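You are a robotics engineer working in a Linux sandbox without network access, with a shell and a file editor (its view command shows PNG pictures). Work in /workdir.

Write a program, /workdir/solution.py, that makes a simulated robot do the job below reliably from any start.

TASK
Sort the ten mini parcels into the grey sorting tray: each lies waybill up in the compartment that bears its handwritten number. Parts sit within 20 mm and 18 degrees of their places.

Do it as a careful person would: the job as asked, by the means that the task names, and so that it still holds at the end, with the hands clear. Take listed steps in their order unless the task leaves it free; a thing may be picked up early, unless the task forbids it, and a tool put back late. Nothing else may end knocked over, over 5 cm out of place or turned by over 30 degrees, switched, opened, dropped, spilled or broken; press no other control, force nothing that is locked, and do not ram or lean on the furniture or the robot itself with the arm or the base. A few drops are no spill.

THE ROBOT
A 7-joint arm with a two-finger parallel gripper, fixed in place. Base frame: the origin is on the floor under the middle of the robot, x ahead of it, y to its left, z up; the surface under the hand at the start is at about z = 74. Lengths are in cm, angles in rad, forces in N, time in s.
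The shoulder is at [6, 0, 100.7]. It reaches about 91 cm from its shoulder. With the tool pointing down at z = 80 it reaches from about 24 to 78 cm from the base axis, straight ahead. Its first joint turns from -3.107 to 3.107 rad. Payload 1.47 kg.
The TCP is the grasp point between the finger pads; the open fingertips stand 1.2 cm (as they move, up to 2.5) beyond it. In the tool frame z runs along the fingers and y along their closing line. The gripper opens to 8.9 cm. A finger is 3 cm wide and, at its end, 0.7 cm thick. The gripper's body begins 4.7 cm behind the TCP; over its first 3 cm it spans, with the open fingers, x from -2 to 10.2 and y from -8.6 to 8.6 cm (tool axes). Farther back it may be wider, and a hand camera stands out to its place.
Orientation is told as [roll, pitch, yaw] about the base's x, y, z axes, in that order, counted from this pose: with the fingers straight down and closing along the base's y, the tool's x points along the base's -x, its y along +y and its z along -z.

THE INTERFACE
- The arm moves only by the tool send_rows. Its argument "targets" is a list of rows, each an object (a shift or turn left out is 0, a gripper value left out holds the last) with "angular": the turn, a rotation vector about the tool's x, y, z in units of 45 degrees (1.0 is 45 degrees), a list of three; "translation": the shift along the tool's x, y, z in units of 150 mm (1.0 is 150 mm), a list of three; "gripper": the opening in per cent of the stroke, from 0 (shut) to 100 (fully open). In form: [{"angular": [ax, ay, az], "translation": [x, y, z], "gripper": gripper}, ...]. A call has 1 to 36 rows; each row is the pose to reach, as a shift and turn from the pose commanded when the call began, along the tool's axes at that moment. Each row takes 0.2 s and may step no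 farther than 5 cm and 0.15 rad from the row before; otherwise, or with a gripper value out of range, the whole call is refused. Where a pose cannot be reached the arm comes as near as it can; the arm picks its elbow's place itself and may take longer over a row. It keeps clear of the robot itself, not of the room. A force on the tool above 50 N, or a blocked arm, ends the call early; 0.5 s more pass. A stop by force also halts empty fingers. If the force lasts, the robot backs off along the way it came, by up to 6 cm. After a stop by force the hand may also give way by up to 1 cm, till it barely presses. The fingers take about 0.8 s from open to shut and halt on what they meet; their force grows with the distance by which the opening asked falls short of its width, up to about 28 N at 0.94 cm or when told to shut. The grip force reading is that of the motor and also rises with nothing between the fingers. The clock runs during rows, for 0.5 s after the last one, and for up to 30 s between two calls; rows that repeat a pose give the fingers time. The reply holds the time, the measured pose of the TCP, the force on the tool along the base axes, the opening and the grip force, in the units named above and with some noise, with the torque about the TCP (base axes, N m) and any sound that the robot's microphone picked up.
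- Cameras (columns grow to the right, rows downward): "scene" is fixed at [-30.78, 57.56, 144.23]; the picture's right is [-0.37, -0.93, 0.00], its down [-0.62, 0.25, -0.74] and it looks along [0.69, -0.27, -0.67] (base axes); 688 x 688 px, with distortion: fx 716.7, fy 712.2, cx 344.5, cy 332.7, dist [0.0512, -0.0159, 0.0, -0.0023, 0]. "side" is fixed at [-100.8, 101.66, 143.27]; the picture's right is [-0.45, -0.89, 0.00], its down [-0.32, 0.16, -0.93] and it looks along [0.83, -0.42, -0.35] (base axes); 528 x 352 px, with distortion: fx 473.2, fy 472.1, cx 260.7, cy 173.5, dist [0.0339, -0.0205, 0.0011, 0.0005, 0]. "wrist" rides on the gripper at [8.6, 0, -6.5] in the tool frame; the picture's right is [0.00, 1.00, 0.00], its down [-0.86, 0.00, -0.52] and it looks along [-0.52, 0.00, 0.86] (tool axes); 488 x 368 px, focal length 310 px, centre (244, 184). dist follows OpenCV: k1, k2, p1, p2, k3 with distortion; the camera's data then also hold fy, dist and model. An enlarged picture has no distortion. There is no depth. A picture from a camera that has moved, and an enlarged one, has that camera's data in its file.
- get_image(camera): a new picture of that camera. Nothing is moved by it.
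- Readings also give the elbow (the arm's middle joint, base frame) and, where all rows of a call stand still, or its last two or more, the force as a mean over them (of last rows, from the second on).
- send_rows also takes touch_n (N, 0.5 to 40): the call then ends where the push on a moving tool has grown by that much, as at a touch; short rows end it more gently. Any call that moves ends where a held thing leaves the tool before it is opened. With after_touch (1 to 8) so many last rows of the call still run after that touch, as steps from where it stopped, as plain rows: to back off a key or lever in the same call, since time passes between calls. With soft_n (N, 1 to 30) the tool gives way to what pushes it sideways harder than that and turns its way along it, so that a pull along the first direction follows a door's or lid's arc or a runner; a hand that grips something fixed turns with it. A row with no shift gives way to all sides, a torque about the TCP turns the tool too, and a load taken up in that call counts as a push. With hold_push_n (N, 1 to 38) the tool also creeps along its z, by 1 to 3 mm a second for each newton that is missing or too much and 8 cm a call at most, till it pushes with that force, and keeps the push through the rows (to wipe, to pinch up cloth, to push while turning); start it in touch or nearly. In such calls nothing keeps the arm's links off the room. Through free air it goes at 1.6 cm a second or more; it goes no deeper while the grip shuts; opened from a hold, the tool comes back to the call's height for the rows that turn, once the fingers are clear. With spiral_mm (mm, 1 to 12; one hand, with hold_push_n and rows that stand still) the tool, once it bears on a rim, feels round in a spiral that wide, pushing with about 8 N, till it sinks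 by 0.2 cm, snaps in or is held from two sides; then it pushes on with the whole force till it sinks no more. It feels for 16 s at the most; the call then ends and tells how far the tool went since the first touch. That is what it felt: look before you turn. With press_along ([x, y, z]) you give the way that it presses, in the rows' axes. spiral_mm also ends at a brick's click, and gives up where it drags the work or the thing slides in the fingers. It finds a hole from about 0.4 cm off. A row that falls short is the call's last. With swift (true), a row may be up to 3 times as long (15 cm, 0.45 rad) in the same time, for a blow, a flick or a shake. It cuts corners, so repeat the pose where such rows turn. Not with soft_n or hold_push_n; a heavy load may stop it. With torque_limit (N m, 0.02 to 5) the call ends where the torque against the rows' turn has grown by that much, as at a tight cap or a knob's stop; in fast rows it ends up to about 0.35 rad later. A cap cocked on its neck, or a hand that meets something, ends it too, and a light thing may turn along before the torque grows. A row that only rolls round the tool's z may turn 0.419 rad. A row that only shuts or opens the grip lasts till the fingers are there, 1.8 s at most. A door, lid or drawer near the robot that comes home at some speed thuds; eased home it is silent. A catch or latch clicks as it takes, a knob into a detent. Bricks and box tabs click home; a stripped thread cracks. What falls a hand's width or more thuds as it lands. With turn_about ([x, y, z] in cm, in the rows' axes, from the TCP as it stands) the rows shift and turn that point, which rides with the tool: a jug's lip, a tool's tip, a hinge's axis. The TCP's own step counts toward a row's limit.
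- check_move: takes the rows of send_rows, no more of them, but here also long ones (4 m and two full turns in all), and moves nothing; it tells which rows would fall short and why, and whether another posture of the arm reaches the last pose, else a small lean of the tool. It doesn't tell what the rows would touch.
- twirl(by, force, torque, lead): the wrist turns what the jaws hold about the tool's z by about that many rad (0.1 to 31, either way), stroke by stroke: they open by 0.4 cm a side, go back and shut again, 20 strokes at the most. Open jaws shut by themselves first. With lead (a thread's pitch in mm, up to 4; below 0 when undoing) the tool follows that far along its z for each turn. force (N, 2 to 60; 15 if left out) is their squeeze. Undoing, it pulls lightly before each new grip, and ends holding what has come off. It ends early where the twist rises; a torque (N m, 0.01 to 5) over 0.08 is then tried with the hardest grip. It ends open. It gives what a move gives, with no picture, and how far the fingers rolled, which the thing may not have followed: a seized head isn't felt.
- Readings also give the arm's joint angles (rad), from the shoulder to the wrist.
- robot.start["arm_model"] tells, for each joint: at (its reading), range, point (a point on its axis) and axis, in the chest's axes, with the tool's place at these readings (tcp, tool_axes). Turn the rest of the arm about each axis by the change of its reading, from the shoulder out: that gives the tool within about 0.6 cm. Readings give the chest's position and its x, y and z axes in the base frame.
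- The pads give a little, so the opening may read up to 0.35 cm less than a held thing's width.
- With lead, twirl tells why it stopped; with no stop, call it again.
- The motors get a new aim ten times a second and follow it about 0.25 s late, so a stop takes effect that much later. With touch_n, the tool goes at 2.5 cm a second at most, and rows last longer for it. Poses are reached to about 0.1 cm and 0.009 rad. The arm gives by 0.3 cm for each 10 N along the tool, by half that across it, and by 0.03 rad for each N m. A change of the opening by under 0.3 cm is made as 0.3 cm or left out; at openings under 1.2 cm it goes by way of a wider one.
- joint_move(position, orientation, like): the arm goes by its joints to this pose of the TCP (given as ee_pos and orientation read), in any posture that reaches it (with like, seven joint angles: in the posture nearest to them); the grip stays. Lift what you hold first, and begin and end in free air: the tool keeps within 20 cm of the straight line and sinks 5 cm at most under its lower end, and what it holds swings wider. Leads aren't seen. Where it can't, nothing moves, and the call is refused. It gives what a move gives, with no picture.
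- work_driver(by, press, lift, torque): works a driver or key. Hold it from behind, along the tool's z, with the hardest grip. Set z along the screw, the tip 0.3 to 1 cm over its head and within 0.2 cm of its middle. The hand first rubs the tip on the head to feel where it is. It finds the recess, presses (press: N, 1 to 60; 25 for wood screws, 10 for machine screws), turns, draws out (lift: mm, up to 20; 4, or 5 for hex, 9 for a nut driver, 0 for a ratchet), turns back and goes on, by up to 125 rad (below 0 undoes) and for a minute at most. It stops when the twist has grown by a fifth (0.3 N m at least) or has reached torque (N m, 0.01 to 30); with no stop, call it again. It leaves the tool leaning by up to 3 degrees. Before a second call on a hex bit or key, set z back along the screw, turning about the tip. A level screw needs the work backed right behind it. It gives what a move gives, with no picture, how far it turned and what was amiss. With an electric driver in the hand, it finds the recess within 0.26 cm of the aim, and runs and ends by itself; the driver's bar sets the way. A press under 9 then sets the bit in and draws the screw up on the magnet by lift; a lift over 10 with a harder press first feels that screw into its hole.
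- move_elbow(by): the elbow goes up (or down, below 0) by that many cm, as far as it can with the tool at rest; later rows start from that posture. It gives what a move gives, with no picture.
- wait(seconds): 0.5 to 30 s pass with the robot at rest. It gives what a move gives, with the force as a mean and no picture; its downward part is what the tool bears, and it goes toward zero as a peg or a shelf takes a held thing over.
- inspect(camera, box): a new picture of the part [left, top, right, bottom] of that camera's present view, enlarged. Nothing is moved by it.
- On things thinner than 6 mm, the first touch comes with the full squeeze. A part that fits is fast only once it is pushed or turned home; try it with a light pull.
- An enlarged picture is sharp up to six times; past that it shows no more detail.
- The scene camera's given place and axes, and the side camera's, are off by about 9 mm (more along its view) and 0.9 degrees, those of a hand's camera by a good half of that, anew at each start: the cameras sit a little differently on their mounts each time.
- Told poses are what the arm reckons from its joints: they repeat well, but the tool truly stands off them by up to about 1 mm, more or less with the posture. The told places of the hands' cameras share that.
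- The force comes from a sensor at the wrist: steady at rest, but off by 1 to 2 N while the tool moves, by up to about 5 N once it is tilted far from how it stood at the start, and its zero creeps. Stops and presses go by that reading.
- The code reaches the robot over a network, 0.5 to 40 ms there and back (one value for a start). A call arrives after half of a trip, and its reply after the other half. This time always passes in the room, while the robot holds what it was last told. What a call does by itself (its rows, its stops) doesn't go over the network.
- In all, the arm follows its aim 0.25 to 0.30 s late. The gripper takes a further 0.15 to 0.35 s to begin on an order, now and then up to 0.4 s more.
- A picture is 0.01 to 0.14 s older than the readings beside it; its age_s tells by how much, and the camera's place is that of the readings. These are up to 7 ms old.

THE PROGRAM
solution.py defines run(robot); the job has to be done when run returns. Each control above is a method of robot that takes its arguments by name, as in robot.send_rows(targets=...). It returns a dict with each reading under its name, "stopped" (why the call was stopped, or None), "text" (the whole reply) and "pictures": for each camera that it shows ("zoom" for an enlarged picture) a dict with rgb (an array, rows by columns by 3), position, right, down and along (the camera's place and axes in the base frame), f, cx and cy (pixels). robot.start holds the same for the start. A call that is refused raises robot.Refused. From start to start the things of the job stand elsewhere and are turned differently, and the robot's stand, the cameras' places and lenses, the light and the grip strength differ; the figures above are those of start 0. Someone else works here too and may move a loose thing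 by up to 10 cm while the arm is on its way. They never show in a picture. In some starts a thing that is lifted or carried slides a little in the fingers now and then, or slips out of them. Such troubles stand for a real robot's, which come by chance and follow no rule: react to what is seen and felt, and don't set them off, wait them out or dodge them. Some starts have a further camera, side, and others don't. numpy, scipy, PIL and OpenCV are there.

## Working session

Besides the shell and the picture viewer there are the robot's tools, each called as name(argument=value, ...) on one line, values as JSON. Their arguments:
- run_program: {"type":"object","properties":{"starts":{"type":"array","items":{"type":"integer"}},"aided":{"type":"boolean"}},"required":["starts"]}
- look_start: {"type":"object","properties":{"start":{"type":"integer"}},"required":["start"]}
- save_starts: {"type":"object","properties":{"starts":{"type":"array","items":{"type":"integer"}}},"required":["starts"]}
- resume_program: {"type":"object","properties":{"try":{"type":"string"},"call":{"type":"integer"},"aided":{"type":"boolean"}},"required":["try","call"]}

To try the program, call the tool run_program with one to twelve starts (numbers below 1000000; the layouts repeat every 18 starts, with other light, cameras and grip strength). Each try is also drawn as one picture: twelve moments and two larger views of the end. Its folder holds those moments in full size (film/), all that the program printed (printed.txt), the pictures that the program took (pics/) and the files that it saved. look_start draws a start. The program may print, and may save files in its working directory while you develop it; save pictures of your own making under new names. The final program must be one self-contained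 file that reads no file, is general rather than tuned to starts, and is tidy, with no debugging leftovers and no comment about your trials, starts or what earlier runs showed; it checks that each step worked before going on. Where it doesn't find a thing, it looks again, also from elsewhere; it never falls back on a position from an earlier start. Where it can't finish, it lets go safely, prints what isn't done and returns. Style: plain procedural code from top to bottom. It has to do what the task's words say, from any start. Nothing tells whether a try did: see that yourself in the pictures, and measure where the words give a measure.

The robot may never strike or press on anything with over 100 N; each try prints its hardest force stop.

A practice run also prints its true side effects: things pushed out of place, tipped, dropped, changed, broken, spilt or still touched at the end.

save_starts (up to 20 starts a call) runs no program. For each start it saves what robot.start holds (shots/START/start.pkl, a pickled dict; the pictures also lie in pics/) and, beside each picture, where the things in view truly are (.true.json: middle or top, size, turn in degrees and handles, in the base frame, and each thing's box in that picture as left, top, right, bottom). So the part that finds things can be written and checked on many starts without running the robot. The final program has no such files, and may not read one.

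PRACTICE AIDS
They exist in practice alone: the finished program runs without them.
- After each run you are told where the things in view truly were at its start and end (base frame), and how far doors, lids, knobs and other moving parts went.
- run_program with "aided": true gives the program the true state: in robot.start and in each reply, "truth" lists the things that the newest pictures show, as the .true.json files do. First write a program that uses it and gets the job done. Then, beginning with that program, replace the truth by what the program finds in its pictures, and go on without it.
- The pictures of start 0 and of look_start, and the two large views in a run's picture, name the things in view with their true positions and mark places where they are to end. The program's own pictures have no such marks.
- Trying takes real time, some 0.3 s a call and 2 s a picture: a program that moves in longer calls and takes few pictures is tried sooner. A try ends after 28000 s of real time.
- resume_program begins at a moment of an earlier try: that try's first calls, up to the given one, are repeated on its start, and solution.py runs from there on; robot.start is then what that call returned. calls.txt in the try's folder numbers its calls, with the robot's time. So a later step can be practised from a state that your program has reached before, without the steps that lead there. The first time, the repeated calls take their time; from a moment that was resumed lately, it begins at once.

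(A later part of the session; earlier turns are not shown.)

```bash
cd /workdir && cat dev/p4_see.py dev/p5_read.py
```

```text
# ---------------------------------------------------------------- pictures

def camera_pose(picture):
    axes = np.transpose([picture["right"], picture["down"], picture["along"]])
    return frame(Rotation.from_matrix(axes).as_matrix(), picture["position"])


def chroma(rgb):
    """Logarithms of red over green, of blue over green, and of green."""
    red, green, blue = cv2.split(np.log(cv2.GaussianBlur(rgb.astype(np.float32), (0, 0), 0.8) + 4))
    return red - green, blue - green, green


def colour_cast(picture):
    """A camera's cast and brightness, from the green of the table; None if that isn't in view."""
    red, blue, light = chroma(picture["rgb"])
    table = (red + blue < -0.28) & (red < -0.12)
    if table.mean() < 0.02:
        return None
    return np.median([red[table], blue[table], light[table]], axis=1) - [-0.27, -0.14, 0]


def grown(mask, pixels):
    """The mask grown by so many pixels, or shrunk if they are below zero."""
    disc = cv2.getStructuringElement(cv2.MORPH_ELLIPSE, (2 * int(abs(pixels)) + 1,) * 2)
    return (cv2.dilate if pixels > 0 else cv2.erode)(mask.astype(np.uint8), disc) > 0


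def make_view(picture, cast):
    """A picture with its camera and its pixels sorted by colour."""
    red, blue, light = (layer - shift for layer, shift in zip(chroma(picture["rgb"]), cast))
    view = Record(pose=camera_pose(picture), rgb=picture["rgb"], dist=picture.get("dist"),
                  f=np.array([picture["f"], picture.get("fy", picture["f"])]),
                  centre=np.array([picture["cx"], picture["cy"]]) - 0.5)
    view.green = (red + blue < -0.24) & (red < -0.12) & (light > -1.3)
    view.table = view.green & (light > -0.7)      # dark things may just mirror its green
    view.yellow = (blue < -0.68) & (light > -0.6)
    view.warm = (red - blue > 0.22) & ~view.green
    view.card = view.warm & (red > 0) & ~grown(view.yellow, 3 + picture["f"] / 300)
    view.grey = (red + blue > -0.16) & ~view.warm
    view.white = view.grey & (light > 0.42)
    view.dark = ~view.warm & (light < np.where(view.green, -0.85, -0.5))
    view.hidden = np.zeros(light.shape, bool)
    return view


def project(view, points):
    """Pixel places of points."""
    seen = local(view.pose, points)
    flat = seen[..., :2] / np.maximum(seen[..., 2:], 0.5)
    if view.dist is not None:
        square = np.minimum((flat ** 2).sum(-1, keepdims=True), 1)
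        flat = flat * (1 + view.dist[0] * square + view.dist[1] * square ** 2)
    return flat * view.f + view.centre


def sample(image, pixels, outside=0):
    """Values of an image at a sheet of pixel places."""
    return cv2.remap(image.astype(np.float32), pixels.astype(np.float32), None, cv2.INTER_LINEAR,
                     borderValue=(outside,) * 3)


def silhouette(view, box, margin=0.0):
    """The pixels that a box covers, grown by a margin."""
    spots = placed(box.pose, np.vstack([CORNERS * [k, 1, 1] for k in np.linspace(0.1, 1, 6)])
                   * (box.size + 2 * margin))
    spots = spots[local(view.pose, spots)[:, 2] > 0.5]
    mask = np.zeros(view.hidden.shape, np.uint8)
    if len(spots) > 2:
        hull = cv2.convexHull(np.round(project(view, spots) * 8).astype(np.int32))
        cv2.fillConvexPoly(mask, hull, 1, shift=3)
    return mask > 0


def wrist_view(s, picture):
    """A view of the hand's camera, with the fingers masked."""
    view = make_view(picture, s.cast)
    view.pose = view.pose @ s.correction
    view.tool = view.pose @ np.linalg.inv(s.mount)
    for side in (-1, 1):
        middle = [0, side * (s.gap / 2 + 0.75), fingertip(s.gap) - 2.6]
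        finger = make_box(view.tool @ frame(origin=middle), [3, 1.5, 5.2])
        view.hidden |= silhouette(view, finger, 0.85 if s.doubt else 0.15) & view.dark
    view.hidden = grown(grown(grown(view.hidden, 2), -5), 7)
    return view


def snapshot(s):
    return wrist_view(s, s.robot.get_image(camera="wrist")["pictures"]["wrist"])


def close_up(s, view, box):
    """An enlarged view of a box that the hand's camera has in view."""
    pixels, limit = project(view, corners(box)), np.array(view.hidden.shape[::-1])
    low = np.clip(pixels.min(0) - 8, 0, limit - 40)
    high = np.clip(pixels.max(0) + 8, low + 40, limit)
    reply = s.robot.inspect(camera="wrist", box=[int(v) for v in (*low, *high)])
    return wrist_view(s, reply["pictures"]["zoom"])


def tray_marks(s, view):
    """+1 where a pixel shows the tray, -1 where it shows the table, else 0."""
    parcel = grown(ndimage.binary_fill_holes(grown(view.card, 1)), 2) & ~grown(view.yellow, 6)
    tray = ~view.green & silhouette(view, s.table, -0.4)
    return (tray.astype(np.float32) - view.green) * ~(parcel | view.hidden)


def label_marks(view):
    """+1 where a pixel shows a label of the tray, -1 where it shows the bare tray, else 0."""
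    label = grown(view.yellow, 1) & view.warm
    bare = view.grey | (grown(view.yellow, 3) & ~label)
    return (label.astype(np.float32) - bare) * ~view.hidden


def parcel_marks(s, view):
    """+1 where a pixel shows a parcel, -1 where it shows something else, else 0."""
    bare = silhouette(view, s.table, -0.6) & ~silhouette(view, s.tray, 0.6)
    whites, _ = ndimage.label(view.white)
    beside_card = np.bincount(whites[grown(view.card, 3)], minlength=whites.max() + 1) > 20
    parcel = view.card | (view.white & beside_card[whites])
    parcel = ndimage.binary_fill_holes(grown(grown(parcel, 2), -2)) & ~view.green
    parcel |= bare & (view.grey | view.warm)
    parcel = grown(grown(parcel & ~view.hidden, -1), 1)
    other = ~parcel & ~view.hidden & (view.green | ~bare)
    return parcel.astype(np.float32) - other


def paper_marks(view):
    """+1 where a pixel may show a waybill, -1 where it shows cardboard, else 0."""
    return ((~view.warm & ~view.green).astype(np.float32) - view.warm) * ~view.hidden


# ---------------------------------------------------------------- finding boxes in pictures

def ray_hits(poses, sizes, eyes, rays):
    """How far along each ray each box is met (boxes by rays); infinite where it is missed."""
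    near, far = -np.inf, np.inf
    for axis in range(3):
        way = poses[:, :3, axis].astype(np.float32)
        start = (way * poses[:, :3, 3]).sum(1, keepdims=True).astype(np.float32) - way @ eyes.T
        speed = 1 / (way @ rays.T + 1e-9)
        middle, half = start * speed, np.abs(speed) * (sizes[:, axis, None] / 2).astype(np.float32)
        near, far = np.maximum(near, middle - half), np.minimum(far, middle + half)
    return np.where((near < far) & (far > 0), near, np.inf)


def outline(view, box, screens):
    """Points of a box's outline that no screen hides, and the way outward there in the picture."""
    eye = local(box.pose, view.pose[:3, 3])
    shares, ways = [], []
    for axis, (a, b) in enumerate([(1, 2), (0, 2), (0, 1)]):
        for side_a, side_b in itertools.product((-1, 1), repeat=2):
            faces = side_a * eye[a] > box.size[a] / 2, side_b * eye[b] > box.size[b] / 2
            if faces[0] != faces[1] and box.size[axis] > 1:
                edge = np.zeros((int(min(2 * box.size[axis], 40)), 3))
                edge[:, axis] = np.linspace(-0.42, 0.42, len(edge))
                edge[:, a], edge[:, b] = side_a / 2, side_b / 2
                shares.append(edge)
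                ways += [box.pose[:3, axis]] * len(edge)
    if not shares:
        return np.zeros((0, 3)), np.zeros((0, 2))
    points = placed(box.pose, np.vstack(shares) * box.size)
    pixels = project(view, points)
    along = project(view, points + 0.1 * np.array(ways)) - pixels
    normals = unit(along[:, ::-1] * [1, -1])
    normals *= np.sign((normals * (pixels - project(view, box.pose[:3, 3]))).sum(1))[:, None]
    keep = ((pixels > 3) & (pixels < np.array(view.hidden.shape[::-1]) - 4)).all(1)
    keep &= (local(view.pose, points)[:, 2] > 2) & (sample(view.hidden, pixels[None])[0] == 0)
    if screens:
        hits = ray_hits(*stacked(screens), view.pose[None, :3, 3], points - view.pose[:3, 3])
        keep &= hits.min(0) > 0.99
    return points[keep], normals[keep]


def match_outline(view, marks, box, screens, reach, band):
    """Pair points of a box's outline with the nearest border in the marks, within reach.

    The marks have to hold for a band on either side of the border."""
    points, normals = outline(view, box, screens)
    if not len(points):
        return Record(points=points, normals=normals, pixels=normals, scale=np.zeros(0), tried=0)
    pixels, scale = project(view, points), view.f[0] / local(view.pose, points)[:, 2]
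    band, span = int(np.clip(band * np.median(scale), 2, 10)), int(reach * np.median(scale)) + 2
    steps = np.arange(-span - band - 1, span + band + 2)
    profile = sample(marks, pixels[:, None] + steps[:, None] * normals[:, None])
    sums = np.cumsum(profile, 1)
    at = np.arange(band + 1, len(steps) - band - 1)
    inside = (sums[:, at - 1] - sums[:, at - band - 1]) / band
    outside = (sums[:, at + band] - sums[:, at]) / band
    valid = (inside > 0.55) & (outside < -0.55)
    best = np.argmax(valid * 9 + inside - outside - 0.6 * np.abs(steps[at]) / span, 1)
    rows = np.arange(len(best))
    fine = np.clip(((inside + outside)[rows, best] * band + profile[rows, at[best]]) / 2, -1, 1)
    pixels = pixels + (steps[at[best]] + fine)[:, None] * normals
    found = valid[rows, best]
    return Record(points=points[found], normals=normals[found], pixels=pixels[found],
                  scale=scale[found], tried=len(found))


def fit_box(box, sights, spread, screens=(), floor=None, axes=np.eye(3), reach=1.2):
    """Fit a box to outlines in pictures; tells the box and how much of the outlines was found.

    sights: (view, marks, part); part gives, for the box, the box whose outline the marks show.
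    spread: how far the shift and turn (along the given axes) and the size may change and, with
    six more numbers, the camera on its mount. With floor, the box rests at that height."""
    spread, anchor = np.array(spread, float), frame(axes, box.pose[:3, 3])
    state = np.zeros(len(spread))

    def changed(state):
        moved = make_box(anchor @ nudge(state) @ np.linalg.inv(anchor) @ box.pose,
                         box.size + state[6:9])
        lens = nudge(state[9:]) if len(state) > 9 else np.eye(4)
        return moved, lens, [(Record(**{**vars(view), "pose": view.pose @ lens}), marks, part(moved))
                             for view, marks, part in sights]

    def misses(state):
        moved, _, seen = changed(state)
        gaps = [((project(view, placed(part.pose, pair.shares * part.size)) - pair.pixels)
                 * pair.normals).sum(1) / pair.scale for (view, _, part), pair in zip(seen, pairs)]
        lowest = moved.pose[2, 3] - half_height(moved.pose, moved.size)
        return np.concatenate(gaps + [[0 if floor is None else lowest - floor]])

    for span in np.geomspace(reach, 0.3, 6):
        pairs = []
        for view, marks, part in changed(state)[2]:
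            pair = match_outline(view, marks, part, screens, span, 0.3 if part.size[2] > 0.1 else 0.12)
            pair.shares = local(part.pose, pair.points) / part.size
            pairs.append(pair)
        miss = misses(state)
        slope = np.transpose([misses(state + 1e-4 * way) - miss for way in np.eye(len(state))]) / 1e-4
        for _ in range(3):
            weight = np.r_[1 / (1 + (miss[:-1] / (0.35 * span)) ** 2) / 0.25 ** 2, 1e4]
            state -= np.linalg.solve((slope.T * weight) @ slope + np.diag(spread ** -2),
                                     slope.T @ (weight * miss) + state / spread ** 2)
            miss = misses(state)
    moved, lens, _ = changed(state)
    good = int((np.abs(miss[:-1]) < 0.2).sum())
    return Record(box=moved, lens=lens, good=good, share=good / max(sum(p.tried for p in pairs), 1))


def whole(box):
    return box


def edges(parcel):
    return make_box(parcel.pose, parcel.size - 2 * ROUNDING)


def weighted_rays(views, marks, spot, radius, pitch):
    """Rays through a grid of pixels round a spot in each view, and the mark that each meets."""
    eyes, rays, weights = [], [], []
    line = np.arange(-radius, radius + pitch / 2, pitch)
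    grid = np.stack(np.meshgrid(line, line), -1)
    grid = grid[np.linalg.norm(grid, axis=-1) <= radius]
    for view, mark in zip(views, marks):
        ahead = spot - view.pose[:3, 3]
        across = unit(np.cross(ahead, view.pose[:3, 1]))
        points = spot + grid @ np.array([across, np.cross(unit(ahead), across)])
        weight = sample(mark, project(view, points)[None])[0]
        used = np.abs(weight).reshape(len(points), -1).max(1) > 0.5
        rays.append(points[used] - view.pose[:3, 3])
        eyes.append(np.tile(view.pose[:3, 3], (used.sum(), 1)))
        weights.append(weight[used])
    return [np.concatenate(part).astype(np.float32) for part in (eyes, rays, weights)]


def best_row(score, first, spread, rounds, count):
    """The row of numbers with the highest score, and that score, by a narrowing random search."""
    rng = np.random.default_rng(0)
    rows, kept, kept_scores = first, first[:0], np.zeros(0)
    for k in range(rounds):
        rows, scores = np.vstack([kept, rows]), np.r_[kept_scores, score(rows)]
        order = np.argsort(-scores)[:max(3, 16 - k)]
        kept, kept_scores = rows[order], scores[order]
        shape = count, len(spread)
        noise = rng.normal(0, 0.87 ** k, shape) * (rng.random(shape) < 0.6)
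        rows = kept[rng.integers(len(kept), size=count)] + noise * spread
    return kept[:1], kept_scores[0]


def search_box(build, score, firsts, spread, rounds, count):
    """The best box, and its score, out of one search from each set of first rows.

    build turns rows of numbers into poses and sizes, and score rates those."""
    row, best = max((best_row(lambda rows: score(*build(rows)), first, np.array(spread), rounds, count)
                     for first in firsts), key=lambda found: found[1])
    poses, sizes = build(row)
    return make_box(poses[0], sizes[0]), best


def table_grid(s, height, pitch=0.5):
    """A sheet of points over the table top."""
    x, y = (np.arange(-side / 2, side / 2, pitch) for side in s.table.size[:2])
    z = [s.table.size[2] / 2 + height]
    return placed(s.table.pose, np.stack(np.meshgrid(x, y, z, indexing="ij"), -1)[:, :, 0])


# ---------------------------------------------------------------- reading numbers

# Ways to write each digit: strokes parted by "/", through points xy on a 10 x 10 grid, y down.
DIGIT_STROKES = {
    0: ["40 12 05 17 49 87 94 82 50 40"],
    1: ["50 59", "22 50/50 59", "12 50/50 59/09 99"],
    2: ["02 20 60 82 65 09/09 99", "12 40 82 56 09/09 99"],
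    3: ["11 40 71 73 44/44 85 87 59 08", "01 40 82 44/44 96 79 39 07", "10 80/80 44/44 85 87 59 08"],
    4: ["70 06/06 96/70 79", "30 06/06 96/72 79"],
    5: ["90 20/20 14/14 53 85 87 59 08", "80 10/10 04/04 43 86 69 39 07"],
    6: ["70 32 06 18 49 87 75 44 06", "81 50 12 05 18 49 88 85 53 05"],
    7: ["00 90/90 39", "00 90/90 54 39", "00 90/90 39/35 85"],
    8: ["44 12 20 70 82 54 06 29 79 96 44", "81 50 11 23 75 87 49 17 35 73 81"],
    9: ["29 67 93 81 50 12 24 55 93", "18 49 87 94 81 50 11 14 46 94", "81 40 02 34 82/80 69"],
}


def describe(ink):
    """The directions of a digit's borders, zone by zone, freed of its slant and size."""
    y, x = np.nonzero(ink)
    slant = np.clip(np.mean((x - x.mean()) * (y - y.mean())) / (y.var() + 1e-6), -0.6, 0.6)
    upright = x - slant * y
    high = np.ptp(y) + 1
    wide = max(np.ptp(upright) + 1, 0.5 * high)
    left = (upright.min() + upright.max() - wide) / 2
    rows, columns = np.mgrid[-6:46, -6:46] / 39
    down = y.min() + rows * high
    image = sample(ink, np.dstack([left + columns * wide + slant * down, down]))
    dy, dx = np.gradient(ndimage.gaussian_filter(image, 1.3))
    angle, strength = np.arctan2(dy, dx), np.hypot(dx, dy)
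    layers = [strength * np.maximum(1 - np.abs(wrapped(angle - k * np.pi / 4)) / (np.pi / 4), 0)
              for k in range(8)]
    return unit(np.sqrt(ndimage.gaussian_filter(layers, (0, 3.5, 3.5))[:, 6::8, 6::8]).ravel())


def digit_samples():
    """For each digit, descriptions of it written in many slightly different hands."""
    rng, samples = np.random.default_rng(0), [[] for _ in range(10)]
    for digit, forms in DIGIT_STROKES.items():
        for form, _ in itertools.product(forms, range(30)):
            ink, pen = np.zeros((110, 110), np.uint8), int(rng.integers(6, 12))
            shaken = np.stack(np.mgrid[:10, :10], -1) + ndimage.gaussian_filter(
                rng.normal(0, 2.0, (10, 10, 2)), (1.5, 1.5, 0))
            for stroke in form.split("/"):
                knots = np.array([shaken[int(x), int(y)] for x, y in stroke.split()])
                run = np.r_[0, np.cumsum(np.linalg.norm(np.diff(knots, axis=0), axis=1) ** 0.5)]
                line = interpolate.CubicSpline(run, knots)(np.linspace(0, run[-1], 50))
                cv2.polylines(ink, [(line * [4.4, 7.2] + [34, 22]).astype(np.int32)], False, 1, pen)
            samples[digit].append(describe(ink))
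    return [np.array(rows) for rows in samples]


def read_digits(s, ink):
    """How badly an upright two-digit number fits each of the numbers from 0 to 99."""
    y, x = np.nonzero(ink)
    blots, count = ndimage.label(ink)
    cuts = []
    for slant in np.linspace(-0.5, 0.3, 9):
        across = x - slant * y
        for share in np.linspace(0.22, 0.7, 25):
            offset = across - across.min() - share * np.ptp(across)
            cuts.append(((np.abs(offset) < 1).sum() + 3 * abs(share - 0.48), offset > 0))
    misfit, tried = np.full(100, 2.0), []
    for _, right in sorted(cuts, key=lambda cut: cut[0])[:40]:
        sides = ndimage.mean(right, blots[y, x], np.arange(1, count + 1))[blots[y, x] - 1]
        right = np.where(np.abs(sides - 0.5) > 0.38, sides > 0.5, right)
        is_new = all((right != earlier).mean() > 0.04 for earlier in tried)
        if is_new and len(tried) < 4 and 0.15 < right.mean() < 0.85:
            tried.append(right)
            costs = []
            for side in (~right, right):
                digit = np.zeros(ink.shape, bool)
                digit[y[side], x[side]] = True
                description = describe(digit)
                costs.append([1 - (rows @ description).max() for rows in s.digits])
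            misfit = np.minimum(misfit, np.add.outer(*costs).ravel())
    return misfit


def face_sheet(pose, length, width, pitch):
    """Points of a face as seen from its z, with its x upward; the pose is that of its middle."""
    down, right = np.meshgrid(np.arange(-length / 2, length / 2, pitch),
                              np.arange(-width / 2, width / 2, pitch), indexing="ij")
    return placed(pose, np.dstack([-down, -right, 0 * down]))


def paper_and_ink(colour, grey):
    """The sheet of paper in an upright picture, from its colour, and the dark ink on it."""
    patches, count = ndimage.label(grown(colour, -2))
    if count == 0:
        return None, None
    largest = grown(patches == np.argmax(np.bincount(patches[patches > 0])), 2)
    paper = np.zeros(grey.shape, np.uint8)
    cv2.fillConvexPoly(paper, cv2.convexHull(cv2.findNonZero(largest.astype(np.uint8))), 1)
    bright = ndimage.gaussian_filter(ndimage.grey_closing(grey * paper, 25), 3)
    return paper > 0, grown(paper, -2) & (grey < 0.58 * bright)


def tall_writing(ink, least):
    """The ink in the band of rows that its blots taller than least take up, or None."""
    blots, _ = ndimage.label(ink)
    spans = [rows for rows, _ in ndimage.find_objects(blots)]
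    tall = [rows for rows in spans if rows.stop - rows.start > least]
    if not tall:
        return None
    top, bottom = min(rows.start for rows in tall), max(rows.stop for rows in tall)
    areas = np.bincount(blots.ravel())[1:]
    within = [top - 3 < (rows.start + rows.stop) / 2 < bottom + 3 and area > least ** 2 / 25
              for rows, area in zip(spans, areas)]
    return np.r_[False, within][blots]


def compartments(s):
    """The poses of the middles of the compartments' floors, with x along their length."""
    places = [[(column - (COLUMNS - 1) / 2) * COMPARTMENT[0], ((ROWS - 1) / 2 - row) * COMPARTMENT[1],
               TRAY_SHEET - TRAY_SIZE[2] / 2] for row in range(ROWS) for column in range(COLUMNS)]
    return s.tray.pose @ frame(turn(np.pi / 2 * UP), places)


def read_labels(s, views):
    """The number in each compartment, or None if one can't be read."""
    misfits = []
    for floor in compartments(s):
        readings = []
        for view in sorted(views, key=lambda view: abs(unit(local(floor, view.pose[:3, 3]))[1])):
            pixels = project(view, face_sheet(floor, 8, 6.6, 0.05))
            if len(readings) < 3 and sample(view.hidden, pixels, 1).max() == 0:
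                yellow = grown(grown(sample(view.yellow, pixels) > 0.5, 6), -6)
                paper, ink = paper_and_ink(yellow, sample(view.rgb[..., 1], pixels))
                ink = None if paper is None else tall_writing(ink, 35)
                if ink is not None:
                    readings.append([read_digits(s, ink), read_digits(s, ink[::-1, ::-1])])
        if not readings:
            return None
        misfits.append(np.median(readings, 0))
    misfits = np.array(misfits)
    upright = misfits[:, np.argmin(misfits.min(2).sum(0))]
    numbers = optimize.linear_sum_assignment(upright)[1]
    return numbers.tolist() if upright[np.arange(len(numbers)), numbers].max() < 0.3 else None


def read_waybill(s, parcel, view):
    """Note where the waybill sits on the parcel's top and how well it fits each compartment."""
    pitch, top = 0.025, parcel.pose @ frame(origin=parcel.size[2] / 2 * UP)
    sheet = face_sheet(top, parcel.size[0], parcel.size[1] + 0.2, pitch)
    pixels = project(view, sheet)
    grey = sample(view.rgb[..., 1], pixels)
    colour = (sample(paper_marks(view), pixels) > 0) & (grey > 0.6 * np.percentile(grey, 85))
    paper, ink = paper_and_ink(grown(grown(colour, 2), -2), grey)
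    if paper is None or paper.mean() < 0.45:
        return False
    ink, half = grown(grown(ink, -2), 2), len(ink) // 2
    halves = [tall_writing(way[half:], 1.35 / pitch) for way in (ink, ink[::-1, ::-1])]
    misfits = [read_digits(s, way)[s.numbers] for way in halves if way is not None]
    if not misfits or np.min(misfits) > 0.35:
        return False
    parcel.misfit = min(misfits, key=np.min)
    middle, sides, angle = cv2.minAreaRect(local(top, sheet[paper])[:, :2].astype(np.float32))
    parcel.paper = make_box(frame(turn(np.radians(angle) * UP), [*middle, parcel.size[2] / 2]),
                            [*sides, 0.01])
    return True


def assign_numbers(s):
    """Give each parcel that has been read its compartment, no two the same."""
    read = [parcel for parcel in s.parcels if parcel.misfit is not None]
    if read:
        for k, place in zip(*optimize.linear_sum_assignment([parcel.misfit for parcel in read])):
            read[k].place = place
```

```bash
cd /workdir && cat dev/p6_find.py
```

```text
# ---------------------------------------------------------------- table and tray

def table_from(s, points, green):
    """The table as the rectangle round the green points, with its y away from the robot."""
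    patches, _ = ndimage.label(grown(grown(green, -2), 2))
    areas = np.bincount(patches[patches > 0], minlength=1)
    if areas.max() < 1500:
        return None
    top = points[areas[patches] > 0.1 * areas.max()]
    middle, sides, angle = cv2.minAreaRect(top[:, :2].astype(np.float32))
    angle = np.radians(angle) + (sides[0] < sides[1]) * np.pi / 2
    if turn(angle * UP)[:2, 1] @ (middle - s.arm.points[0, :2]) < 0:
        angle += np.pi
    return make_box(frame(turn(angle * UP), [*middle, s.floor - 1.2]), [max(sides), min(sides), 2.4])


def find_table(s, views):
    """The table, from where the views show its green; None if they don't."""
    line = np.arange(-120, 120, 0.5)
    points = np.stack(np.meshgrid(line, line, [s.floor], indexing="ij"), -1)[:, :, 0]
    votes = np.zeros(points.shape[:2])
    for view in views:
        ahead = local(view.pose, points)[..., 2] > 10
        marks = (view.green - 0.7 * view.grey) * ~view.hidden
        votes += ahead * sample(marks, project(view, points))
    return table_from(s, points, votes > 0.5)


def refit_table(s, views):
    """Measure the table's edges, which tell where the walls are; False if they aren't seen."""
    table = find_table(s, views)
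    if table is None:
        return False
    marks = [(view.green.astype(np.float32) - view.grey) * ~view.hidden for view in views]
    sights = list(zip(views, unexplained(views, marks, obstacles(s)), [whole] * len(views)))
    spread = [2, 2, 1, 1e-4, 1e-4, 0.05, 3, 3, 1e-3]
    s.table = fit_box(table, sights, spread, floor=s.floor - table.size[2], reach=2).box
    return True


def find_tray(s, views):
    """The tray, searched for all over the table; None if it isn't seen."""
    def build(rows):
        poses = frame(turn(rows[:, 2:] * UP), np.c_[rows[:, :2], 0 * rows[:, 0] + height])
        return poses, np.tile(TRAY_SIZE, (len(rows), 1))

    def score(poses, sizes):
        return np.isfinite(ray_hits(poses, sizes, eyes, rays)) @ weights

    height, rng = s.floor + TRAY_SIZE[2] / 2, np.random.default_rng(0)
    marks = [tray_marks(s, view) for view in views]
    eyes, rays, weights = weighted_rays(views, marks, s.table.pose[:3, 3], s.table.size[0] / 2, 2.0)
    spots = placed(s.table.pose, rng.uniform(-0.3, 0.3, (300, 3)) * s.table.size * [1, 0.6, 0])
    first = np.c_[spots[:, :2], rng.uniform(0, np.pi, 300)]
    box, _ = search_box(build, score, [first], [3, 3, 0.2], 20, 60)
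    if s.tray is not None and box.pose[:3, 0] @ s.tray.pose[:3, 0] < 0:
        box.pose = box.pose @ frame(turn(np.pi * UP))
    fit = refit_tray(box, views, marks)
    return fit.box if fit.good > 60 else None


def refit_tray(tray, views, marks, screens=()):
    sights = [(view, mark, whole) for view, mark in zip(views, marks)]
    return fit_box(tray, sights, [1, 1, 1e-3, 1e-4, 1e-4, 0.05] + [1e-3] * 3, screens, reach=1.8)


def label_sights(s, views):
    """The outlines of the tray's labels, which all lie toward the same end of their compartments."""
    def label(middle):
        return lambda tray: make_box(tray.pose @ frame(origin=middle), LABEL_SIZE)

    def yellow_seen(shift):
        points = placed(s.tray.pose, middles + 2 * shift)
        return sum(sample(view.yellow, project(view, points)[None]).sum() for view in views)

    middles = local(s.tray.pose, compartments(s)[:, :3, 3])
    shift = max((LABEL_PLACE, LABEL_PLACE * [1, -1, 1]), key=yellow_seen)
    marked = [(view, label_marks(view)) for view in views if view.yellow.mean() > 0.005]
    return [(view, marks, label(middle + shift)) for view, marks in marked for middle in middles]


def calibrate(s, views, sights, screens, reach):
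    """Find how the hand's camera truly sits, and with it the tray and the table's height; False if
    the outlines don't show well enough."""
    spread = [1, 1, 0.3, 1e-4, 1e-4, 0.05] + [1e-3] * 3 + [0.7] * 3 + [0.012] * 3
    fit = fit_box(s.tray, sights, spread, screens, reach=reach)
    s.tray, s.correction, s.mount = fit.box, s.correction @ fit.lens, s.mount @ fit.lens
    s.floor = corners(s.tray)[:, 2].min()
    for view in views:
        view.pose = view.pose @ fit.lens
    return fit.good > 200 and fit.share > 0.5


def tray_walls(s):
    length, depth, height = TRAY_SIZE
    walls = [([x * (length - TRAY_SHEET), 0, 0], [TRAY_SHEET, depth, height])
             for x in np.linspace(-0.5, 0.5, COLUMNS + 1)]
    walls += [([0, y * (depth - TRAY_SHEET), 0], [length, TRAY_SHEET, height])
              for y in np.linspace(-0.5, 0.5, ROWS + 1)]
    return [make_box(s.tray.pose @ frame(origin=middle), size) for middle, size in walls]


def tray_has_moved(s, view):
    """Whether a view shows table where the tray was, or a label across one of its walls."""
    area = (view.f[0] / (view.pose[2, 3] - s.floor)) ** 2
    table = grown(view.table & ~view.hidden & silhouette(view, s.tray, -0.4), -2)
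    walls = np.any([silhouette(view, wall, -0.1) for wall in tray_walls(s)], 0)
    for parcel in s.parcels:
        walls &= ~silhouette(view, parcel, 1.0)
    return table.sum() > 4 * area or (grown(view.yellow, -1) & walls).sum() > 4 * area


# ---------------------------------------------------------------- parcels

def make_parcel(box):
    """A parcel with its axes sorted by size; which side bears the waybill is not known yet."""
    order = np.argsort(-box.size)
    axes = box.pose[:3, order]
    axes[:, 2] = np.cross(axes[:, 0], axes[:, 1])
    return Record(pose=frame(axes, box.pose[:3, 3]), size=box.size[order], paper=None,
                  misfit=None, place=None)


def on_table(s, box):
    """Whether a box lies squarely on the table top."""
    return (np.abs(box.pose[2, :3]).max() > 0.995 and corners(box)[:, 2].min() < s.floor + 0.5
            and box_distance(s.tray, box.pose[:3, 3]) > 1.5)


def is_sorted(s, parcel):
    """Whether a parcel lies flat, waybill up, on the floor of its own compartment."""
    if parcel.place is None:
        return False
    within = np.linalg.inv(compartments(s)[parcel.place]) @ parcel.pose
    bottom = placed(within, CORNERS[::2] * parcel.size)
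    return ((np.abs(bottom[:, 1::-1]) < COMPARTMENT / 2 + 0.4).all() and bottom[:, 2].mean() < 0.9
            and abs(within[2, 0]) < 0.09 and within[2, 2] > np.cos(0.15))


def parcel_sights(parcel, views, marks):
    """The outlines to fit a parcel to: its own and, once that is known, its waybill's."""
    def waybill(box):
        return make_box(box.pose @ parcel.paper.pose, parcel.paper.size)

    sights = [(view, mark, edges) for view, mark in zip(views, marks)]
    if parcel.paper is not None:
        sights += [(view, paper_marks(view), waybill) for view in views
                   if unit(local(parcel.pose, view.pose[:3, 3]))[2] > 0.5]
    return sights


def refit_parcel(s, parcel, views, marks, sizing=1e-3, reach=1.2):
    """Fit a parcel anew; sizing is how far its size may change."""
    screens = [box for box in s.parcels if box is not parcel] + tray_walls(s)
    start, spread, floor = make_box(parcel.pose, parcel.size), [1, 1, 0.6, 0.12, 0.12, 0.2], None
    if on_table(s, parcel):
        start.pose, spread, floor = levelled(parcel.pose), [2, 2, 1, 1e-4, 1e-4, 0.3], s.floor
    return fit_box(start, parcel_sights(parcel, views, marks), spread + [sizing] * 3, screens, floor,
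                   reach=reach)


def levelled(pose):
    """The pose turned the shortest way until one of its axes is upright."""
    axis = pose[:3, np.argmax(np.abs(pose[2, :3]))]
    across = np.cross(axis * np.sign(axis[2]), UP)
    return frame(turn(unit(across) * np.arcsin(np.linalg.norm(across))) @ pose[:3, :3], pose[:3, 3])


def is_gone(parcel, views, marks):
    """Whether a view shows the table or a tray label where a parcel is thought to be."""
    for view, mark in zip(views, marks):
        area = (view.f[0] / np.linalg.norm(parcel.pose[:3, 3] - view.pose[:3, 3])) ** 2
        inner = make_box(parcel.pose @ frame(), parcel.size - 1.0)
        inner.pose[2, 3] += 0.2
        background = silhouette(view, inner) & (mark < 0) & (view.table | view.yellow)
        if grown(background, -2).sum() > 3 * area:
            return True
    return False


def unexplained(views, marks, boxes):
    """The marks without those that the boxes account for."""
    left = []
    for view, mark in zip(views, marks):
        covered = np.zeros(mark.shape, bool)
        for box in boxes:
            covered |= silhouette(view, box, 0.15)
        left.append(mark * ~covered)
    return left


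def strongest_spot(s, views, marks):
    """Where the marks most agree on a parcel, or None."""
    best, spot = 0.55, None
    for height in (2.0, 4.5, 7.0):
        points = table_grid(s, height)
        votes = np.array([sample(mark, project(view, points)) for view, mark in zip(views, marks)])
        score = np.minimum(np.maximum(votes, 0).sum(0), 3) * (votes.min(0) > -0.5)
        score = ndimage.gaussian_filter(score, 3) - 0.05 * height
        if score.max() > best:
            best, spot = score.max(), points[np.unravel_index(score.argmax(), score.shape)]
    return spot


def guesses(spot, scatter, faces, count):
    """Rows for parcel_poses round a spot."""
    rng, rows = np.random.default_rng(1), np.zeros((count, 10))
    rows[:, :2] = rng.normal(spot[:2], scatter, (count, 2))
    rows[:, 2] = rng.uniform(0, 2 * np.pi, count)
    rows[:, 3], rows[:, 4:7] = rng.choice(faces, count), (SMALLEST + LARGEST) / 2
    return rows


def parcel_poses(s, rows):
    """Poses and sizes for rows of x, y, heading, which face is down, size, two tilts and height."""
    rests = Rotation.from_euler("xy", [[0, 0], [90, 0], [0, 90], [180, 0]], degrees=True).as_matrix()
    sizes = np.clip(rows[:, 4:7], SMALLEST, LARGEST)
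    axes = turn(rows[:, 2:3] * UP) @ turn(rows[:, 7:] * [1, 1, 0]) @ rests[rows[:, 3].astype(int)]
    heights = half_height(axes, sizes) + s.floor + np.abs(rows[:, 9])
    return frame(axes, np.c_[rows[:, :2], heights]), sizes


def overlap(poses, sizes, boxes):
    """What share of parcels in these poses lies inside the boxes."""
    probes = np.array(list(itertools.product(np.linspace(-0.4, 0.4, 5), (-0.35, 0.35), (-0.35, 0.35))))
    inner = placed(poses, probes * sizes[:, None])
    return sum((box_distance(box, inner) < 0).mean(1) for box in boxes)


def parcels_near(s, spot):
    return [parcel for parcel in s.parcels if np.linalg.norm(parcel.pose[:3, 3] - spot) < 20]


def search_resting(s, views, marks, spot):
    """The parcel, resting on the table, that best explains the marks round a spot."""
    def score(poses, sizes):
        covered = np.isfinite(ray_hits(poses, sizes - ROUNDING, eyes, rays)) @ weights
        return covered - overlap(poses, sizes, parcels_near(s, spot)) * np.maximum(weights, 0).sum()

    eyes, rays, weights = weighted_rays(views, marks, spot, 9, 0.7)
    firsts = [guesses(spot, 1.3, [face], 300) for face in range(3)]
    spread = [0.8, 0.8, 0.15, 0, 0.6, 0.4, 0.5, 0, 0, 0]
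    return make_parcel(search_box(lambda rows: parcel_poses(s, rows), score, firsts, spread, 12, 80)[0])


def usual_waybills(poses, sizes):
    """The poses and sizes of the waybills of parcels, as they mostly are."""
    return poses @ frame(origin=sizes[..., 2:] / 2 * UP), (sizes - WAYBILL_BORDER) * [1, 1, 0.003]


def likeness(view, marks):
    """How well each pixel suits cardboard, a waybill and anything else, as three layers."""
    card, paper, other = (marks > 0) & view.warm, (marks > 0) & ~view.warm, marks < 0
    return np.dstack([card + 0.3 * paper, paper + 0.3 * card + 0.7 * (other & view.grey), other])


def search_stray(s, views, marks, spot, size=None):
    """The parcel, lying anyhow in the tray or on other things, that best explains where the views
    show cardboard and where paper round a spot; None if none explains enough."""
    def rendered(poses, sizes):
        """How far along each ray each parcel is met, and how well that suits what is seen."""
        waybill = ray_hits(*usual_waybills(poses, sizes), eyes, rays)
        body = ray_hits(poses, sizes - ROUNDING, eyes, rays)
        return np.minimum(waybill, body), np.where(waybill < body, paper, card)

    def score(poses, sizes):
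        depths, suits = rendered(poses, sizes)
        area = ((depths < known_depth) * (suits - known_suit)).sum(1) * pitch ** 2 / len(views)
        hovering = poses[:, 2, 3] - half_height(poses, sizes) - s.floor
        return area - 60 * overlap(poses, sizes, others) - 0.3 * hovering

    pitch, others = 0.6, parcels_near(s, spot)
    eyes, rays, seen = weighted_rays(views, list(map(likeness, views, marks)), spot, 12, pitch)
    card, paper, known_suit = seen.T
    known_depth = ray_hits(*stacked(tray_walls(s)), eyes, rays).min(0)
    for other in others:
        (depth,), (suit,) = rendered(*stacked([other]))
        suit = np.maximum(card, paper) if other.paper is None else suit
        known_suit = np.where(depth < known_depth, suit, known_suit)
        known_depth = np.minimum(depth, known_depth)
    firsts = [guesses(spot, 2.2, faces, 1500) for faces in ([0], [1], [2, 3])]
    for first in firsts:
        first[:, 4:7] = first[:, 4:7] if size is None else size
        first[:, 7:] = np.random.default_rng(2).normal(0, [0.3, 0.2, 2.5], (1500, 3))
    spread = [0.8, 0.8, 0.15, 0] + [0.4 * (size is None)] * 3 + [0.15, 0.12, 0.6]
    box, area = search_box(lambda rows: parcel_poses(s, rows), score, firsts, spread, 26, 200)
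    box.paper, box.misfit, box.place = make_box(*usual_waybills(np.eye(4), box.size)), None, None
    return box if area > 12 else None


def update_parcels(s, views, lost=None):
    """Forget the parcels that the views show to be gone, and add those that they newly show.

    A lost parcel is searched for round its last place even if nothing stands out there."""
    marks = [parcel_marks(s, view) for view in views]
    s.parcels = [parcel for parcel in s.parcels if not is_gone(parcel, views, marks)]
    hints = [] if lost is None else [np.r_[lost.pose[:2, 3], s.floor + 4]]
    size = None if lost is None or lost.paper is None else lost.size
    blanks = []
    while len(s.parcels) < PARCEL_COUNT and len(blanks) < 3:
        left = unexplained(views, marks, s.parcels + blanks)
        spot = strongest_spot(s, views, left)
        if spot is None and not hints:
            break
        spot = hints.pop() if spot is None else spot
        fit = refit_parcel(s, search_resting(s, views, left, spot), views, marks, 0.4, 0.8)
        crowded = any(box_distance(box, corners(fit.box)).min() < 0.7 for box in obstacles(s))
        stray = search_stray(s, views, marks, spot, size) if crowded else None
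        if stray is not None and not on_table(s, stray):
            stray.pose, size = refit_parcel(s, stray, views, marks, reach=0.6).box.pose, None
            s.parcels.append(stray)
        elif fit.good > 20 and fit.share > 0.25 and on_table(s, fit.box):
            s.parcels.append(make_parcel(fit.box))
        else:
            blanks.append(make_box(frame(origin=spot), [5, 5, 4]))
    return marks


def print_spots(view, mask):
    """The pixel places and the looks of telling spots of print within a mask."""
    grey = view.rgb[..., 1].astype(np.float32) + 4
    even = np.clip(128 * grey / cv2.GaussianBlur(grey, (0, 0), 12), 0, 255).astype(np.uint8)
    clear = mask & ~grown(view.hidden, 4)
    spots, looks = cv2.SIFT_create().detectAndCompute(even, clear.astype(np.uint8))
    return np.array([spot.pt for spot in spots]), looks


def follow_print(box, before, after):
    """The pose of a box that the hand has carried from one view to another, from the print on its
    top; None if too little of that is found again."""
    def misses(step):
        pixels = project(after, placed(carried @ nudge(step), points))
        return np.r_[(pixels - new).ravel(), step * [0.3, 0.3, 0.3, 3, 3, 3]]

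    top = make_box(box.pose @ frame(origin=box.size[2] / 2 * UP), (box.size - 0.8) * [1, 1, 0])
    old, old_looks = print_spots(before, silhouette(before, top))
    new, new_looks = print_spots(after, silhouette(before, top, 3.0))
    if min(len(old), len(new)) < 15:
        return None
    pairs = np.array([(best.queryIdx, best.trainIdx)
                      for best, second in cv2.BFMatcher().knnMatch(old_looks, new_looks, 2)
                      if best.distance < 0.8 * second.distance])
    if len(pairs) < 15:
        return None
    agree = cv2.findHomography(old[pairs[:, 0]], new[pairs[:, 1]], cv2.RANSAC, 1.5)[1].ravel() > 0
    if agree.sum() < 15:
        return None
    old, new = old[pairs[agree, 0]], new[pairs[agree, 1]]
    camera = np.linalg.inv(box.pose) @ before.pose
    rays = np.c_[(old - before.centre) / before.f, np.ones(len(old))] @ camera[:3, :3].T
    points = camera[:3, 3] + rays * (box.size[2] / 2 - camera[2, 3]) / rays[:, 2:]
    carried = after.pose @ np.linalg.inv(camera)
    return carried @ nudge(optimize.least_squares(misses, np.zeros(6)).x)


def turn_z_to_waybill(parcel, views):
    """Choose a parcel's axes so that z leaves the waybill: the face that shows paper or, failing
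    that, the broadest one not seen to be bare. Tells whether paper was seen."""
    best = None
    for quarter in range(4):
        pose = parcel.pose @ frame(turn([quarter * np.pi / 2, 0, 0]))
        size = parcel.size[[0, 2, 1]] if quarter % 2 else parcel.size
        sheet = face_sheet(pose @ frame(origin=size[2] / 2 * UP), 0.6 * size[0], 0.6 * size[1], 0.2)
        marks = [sample(paper_marks(view), project(view, sheet)) for view in views
                 if unit(view.pose[:3, 3] - sheet.mean((0, 1))) @ pose[:3, 2] > 0.25]
        paper = min((mark.mean() for mark in marks if np.abs(mark).mean() > 0.6), default=0)
        score = 3 * (paper > 0.5) - 3 * (paper < -0.3) + size[1] - size[2]
        if best is None or score > best[0]:
            best = score, pose, size, paper > 0.5
    _, parcel.pose, parcel.size, seen = best
    return seen
```

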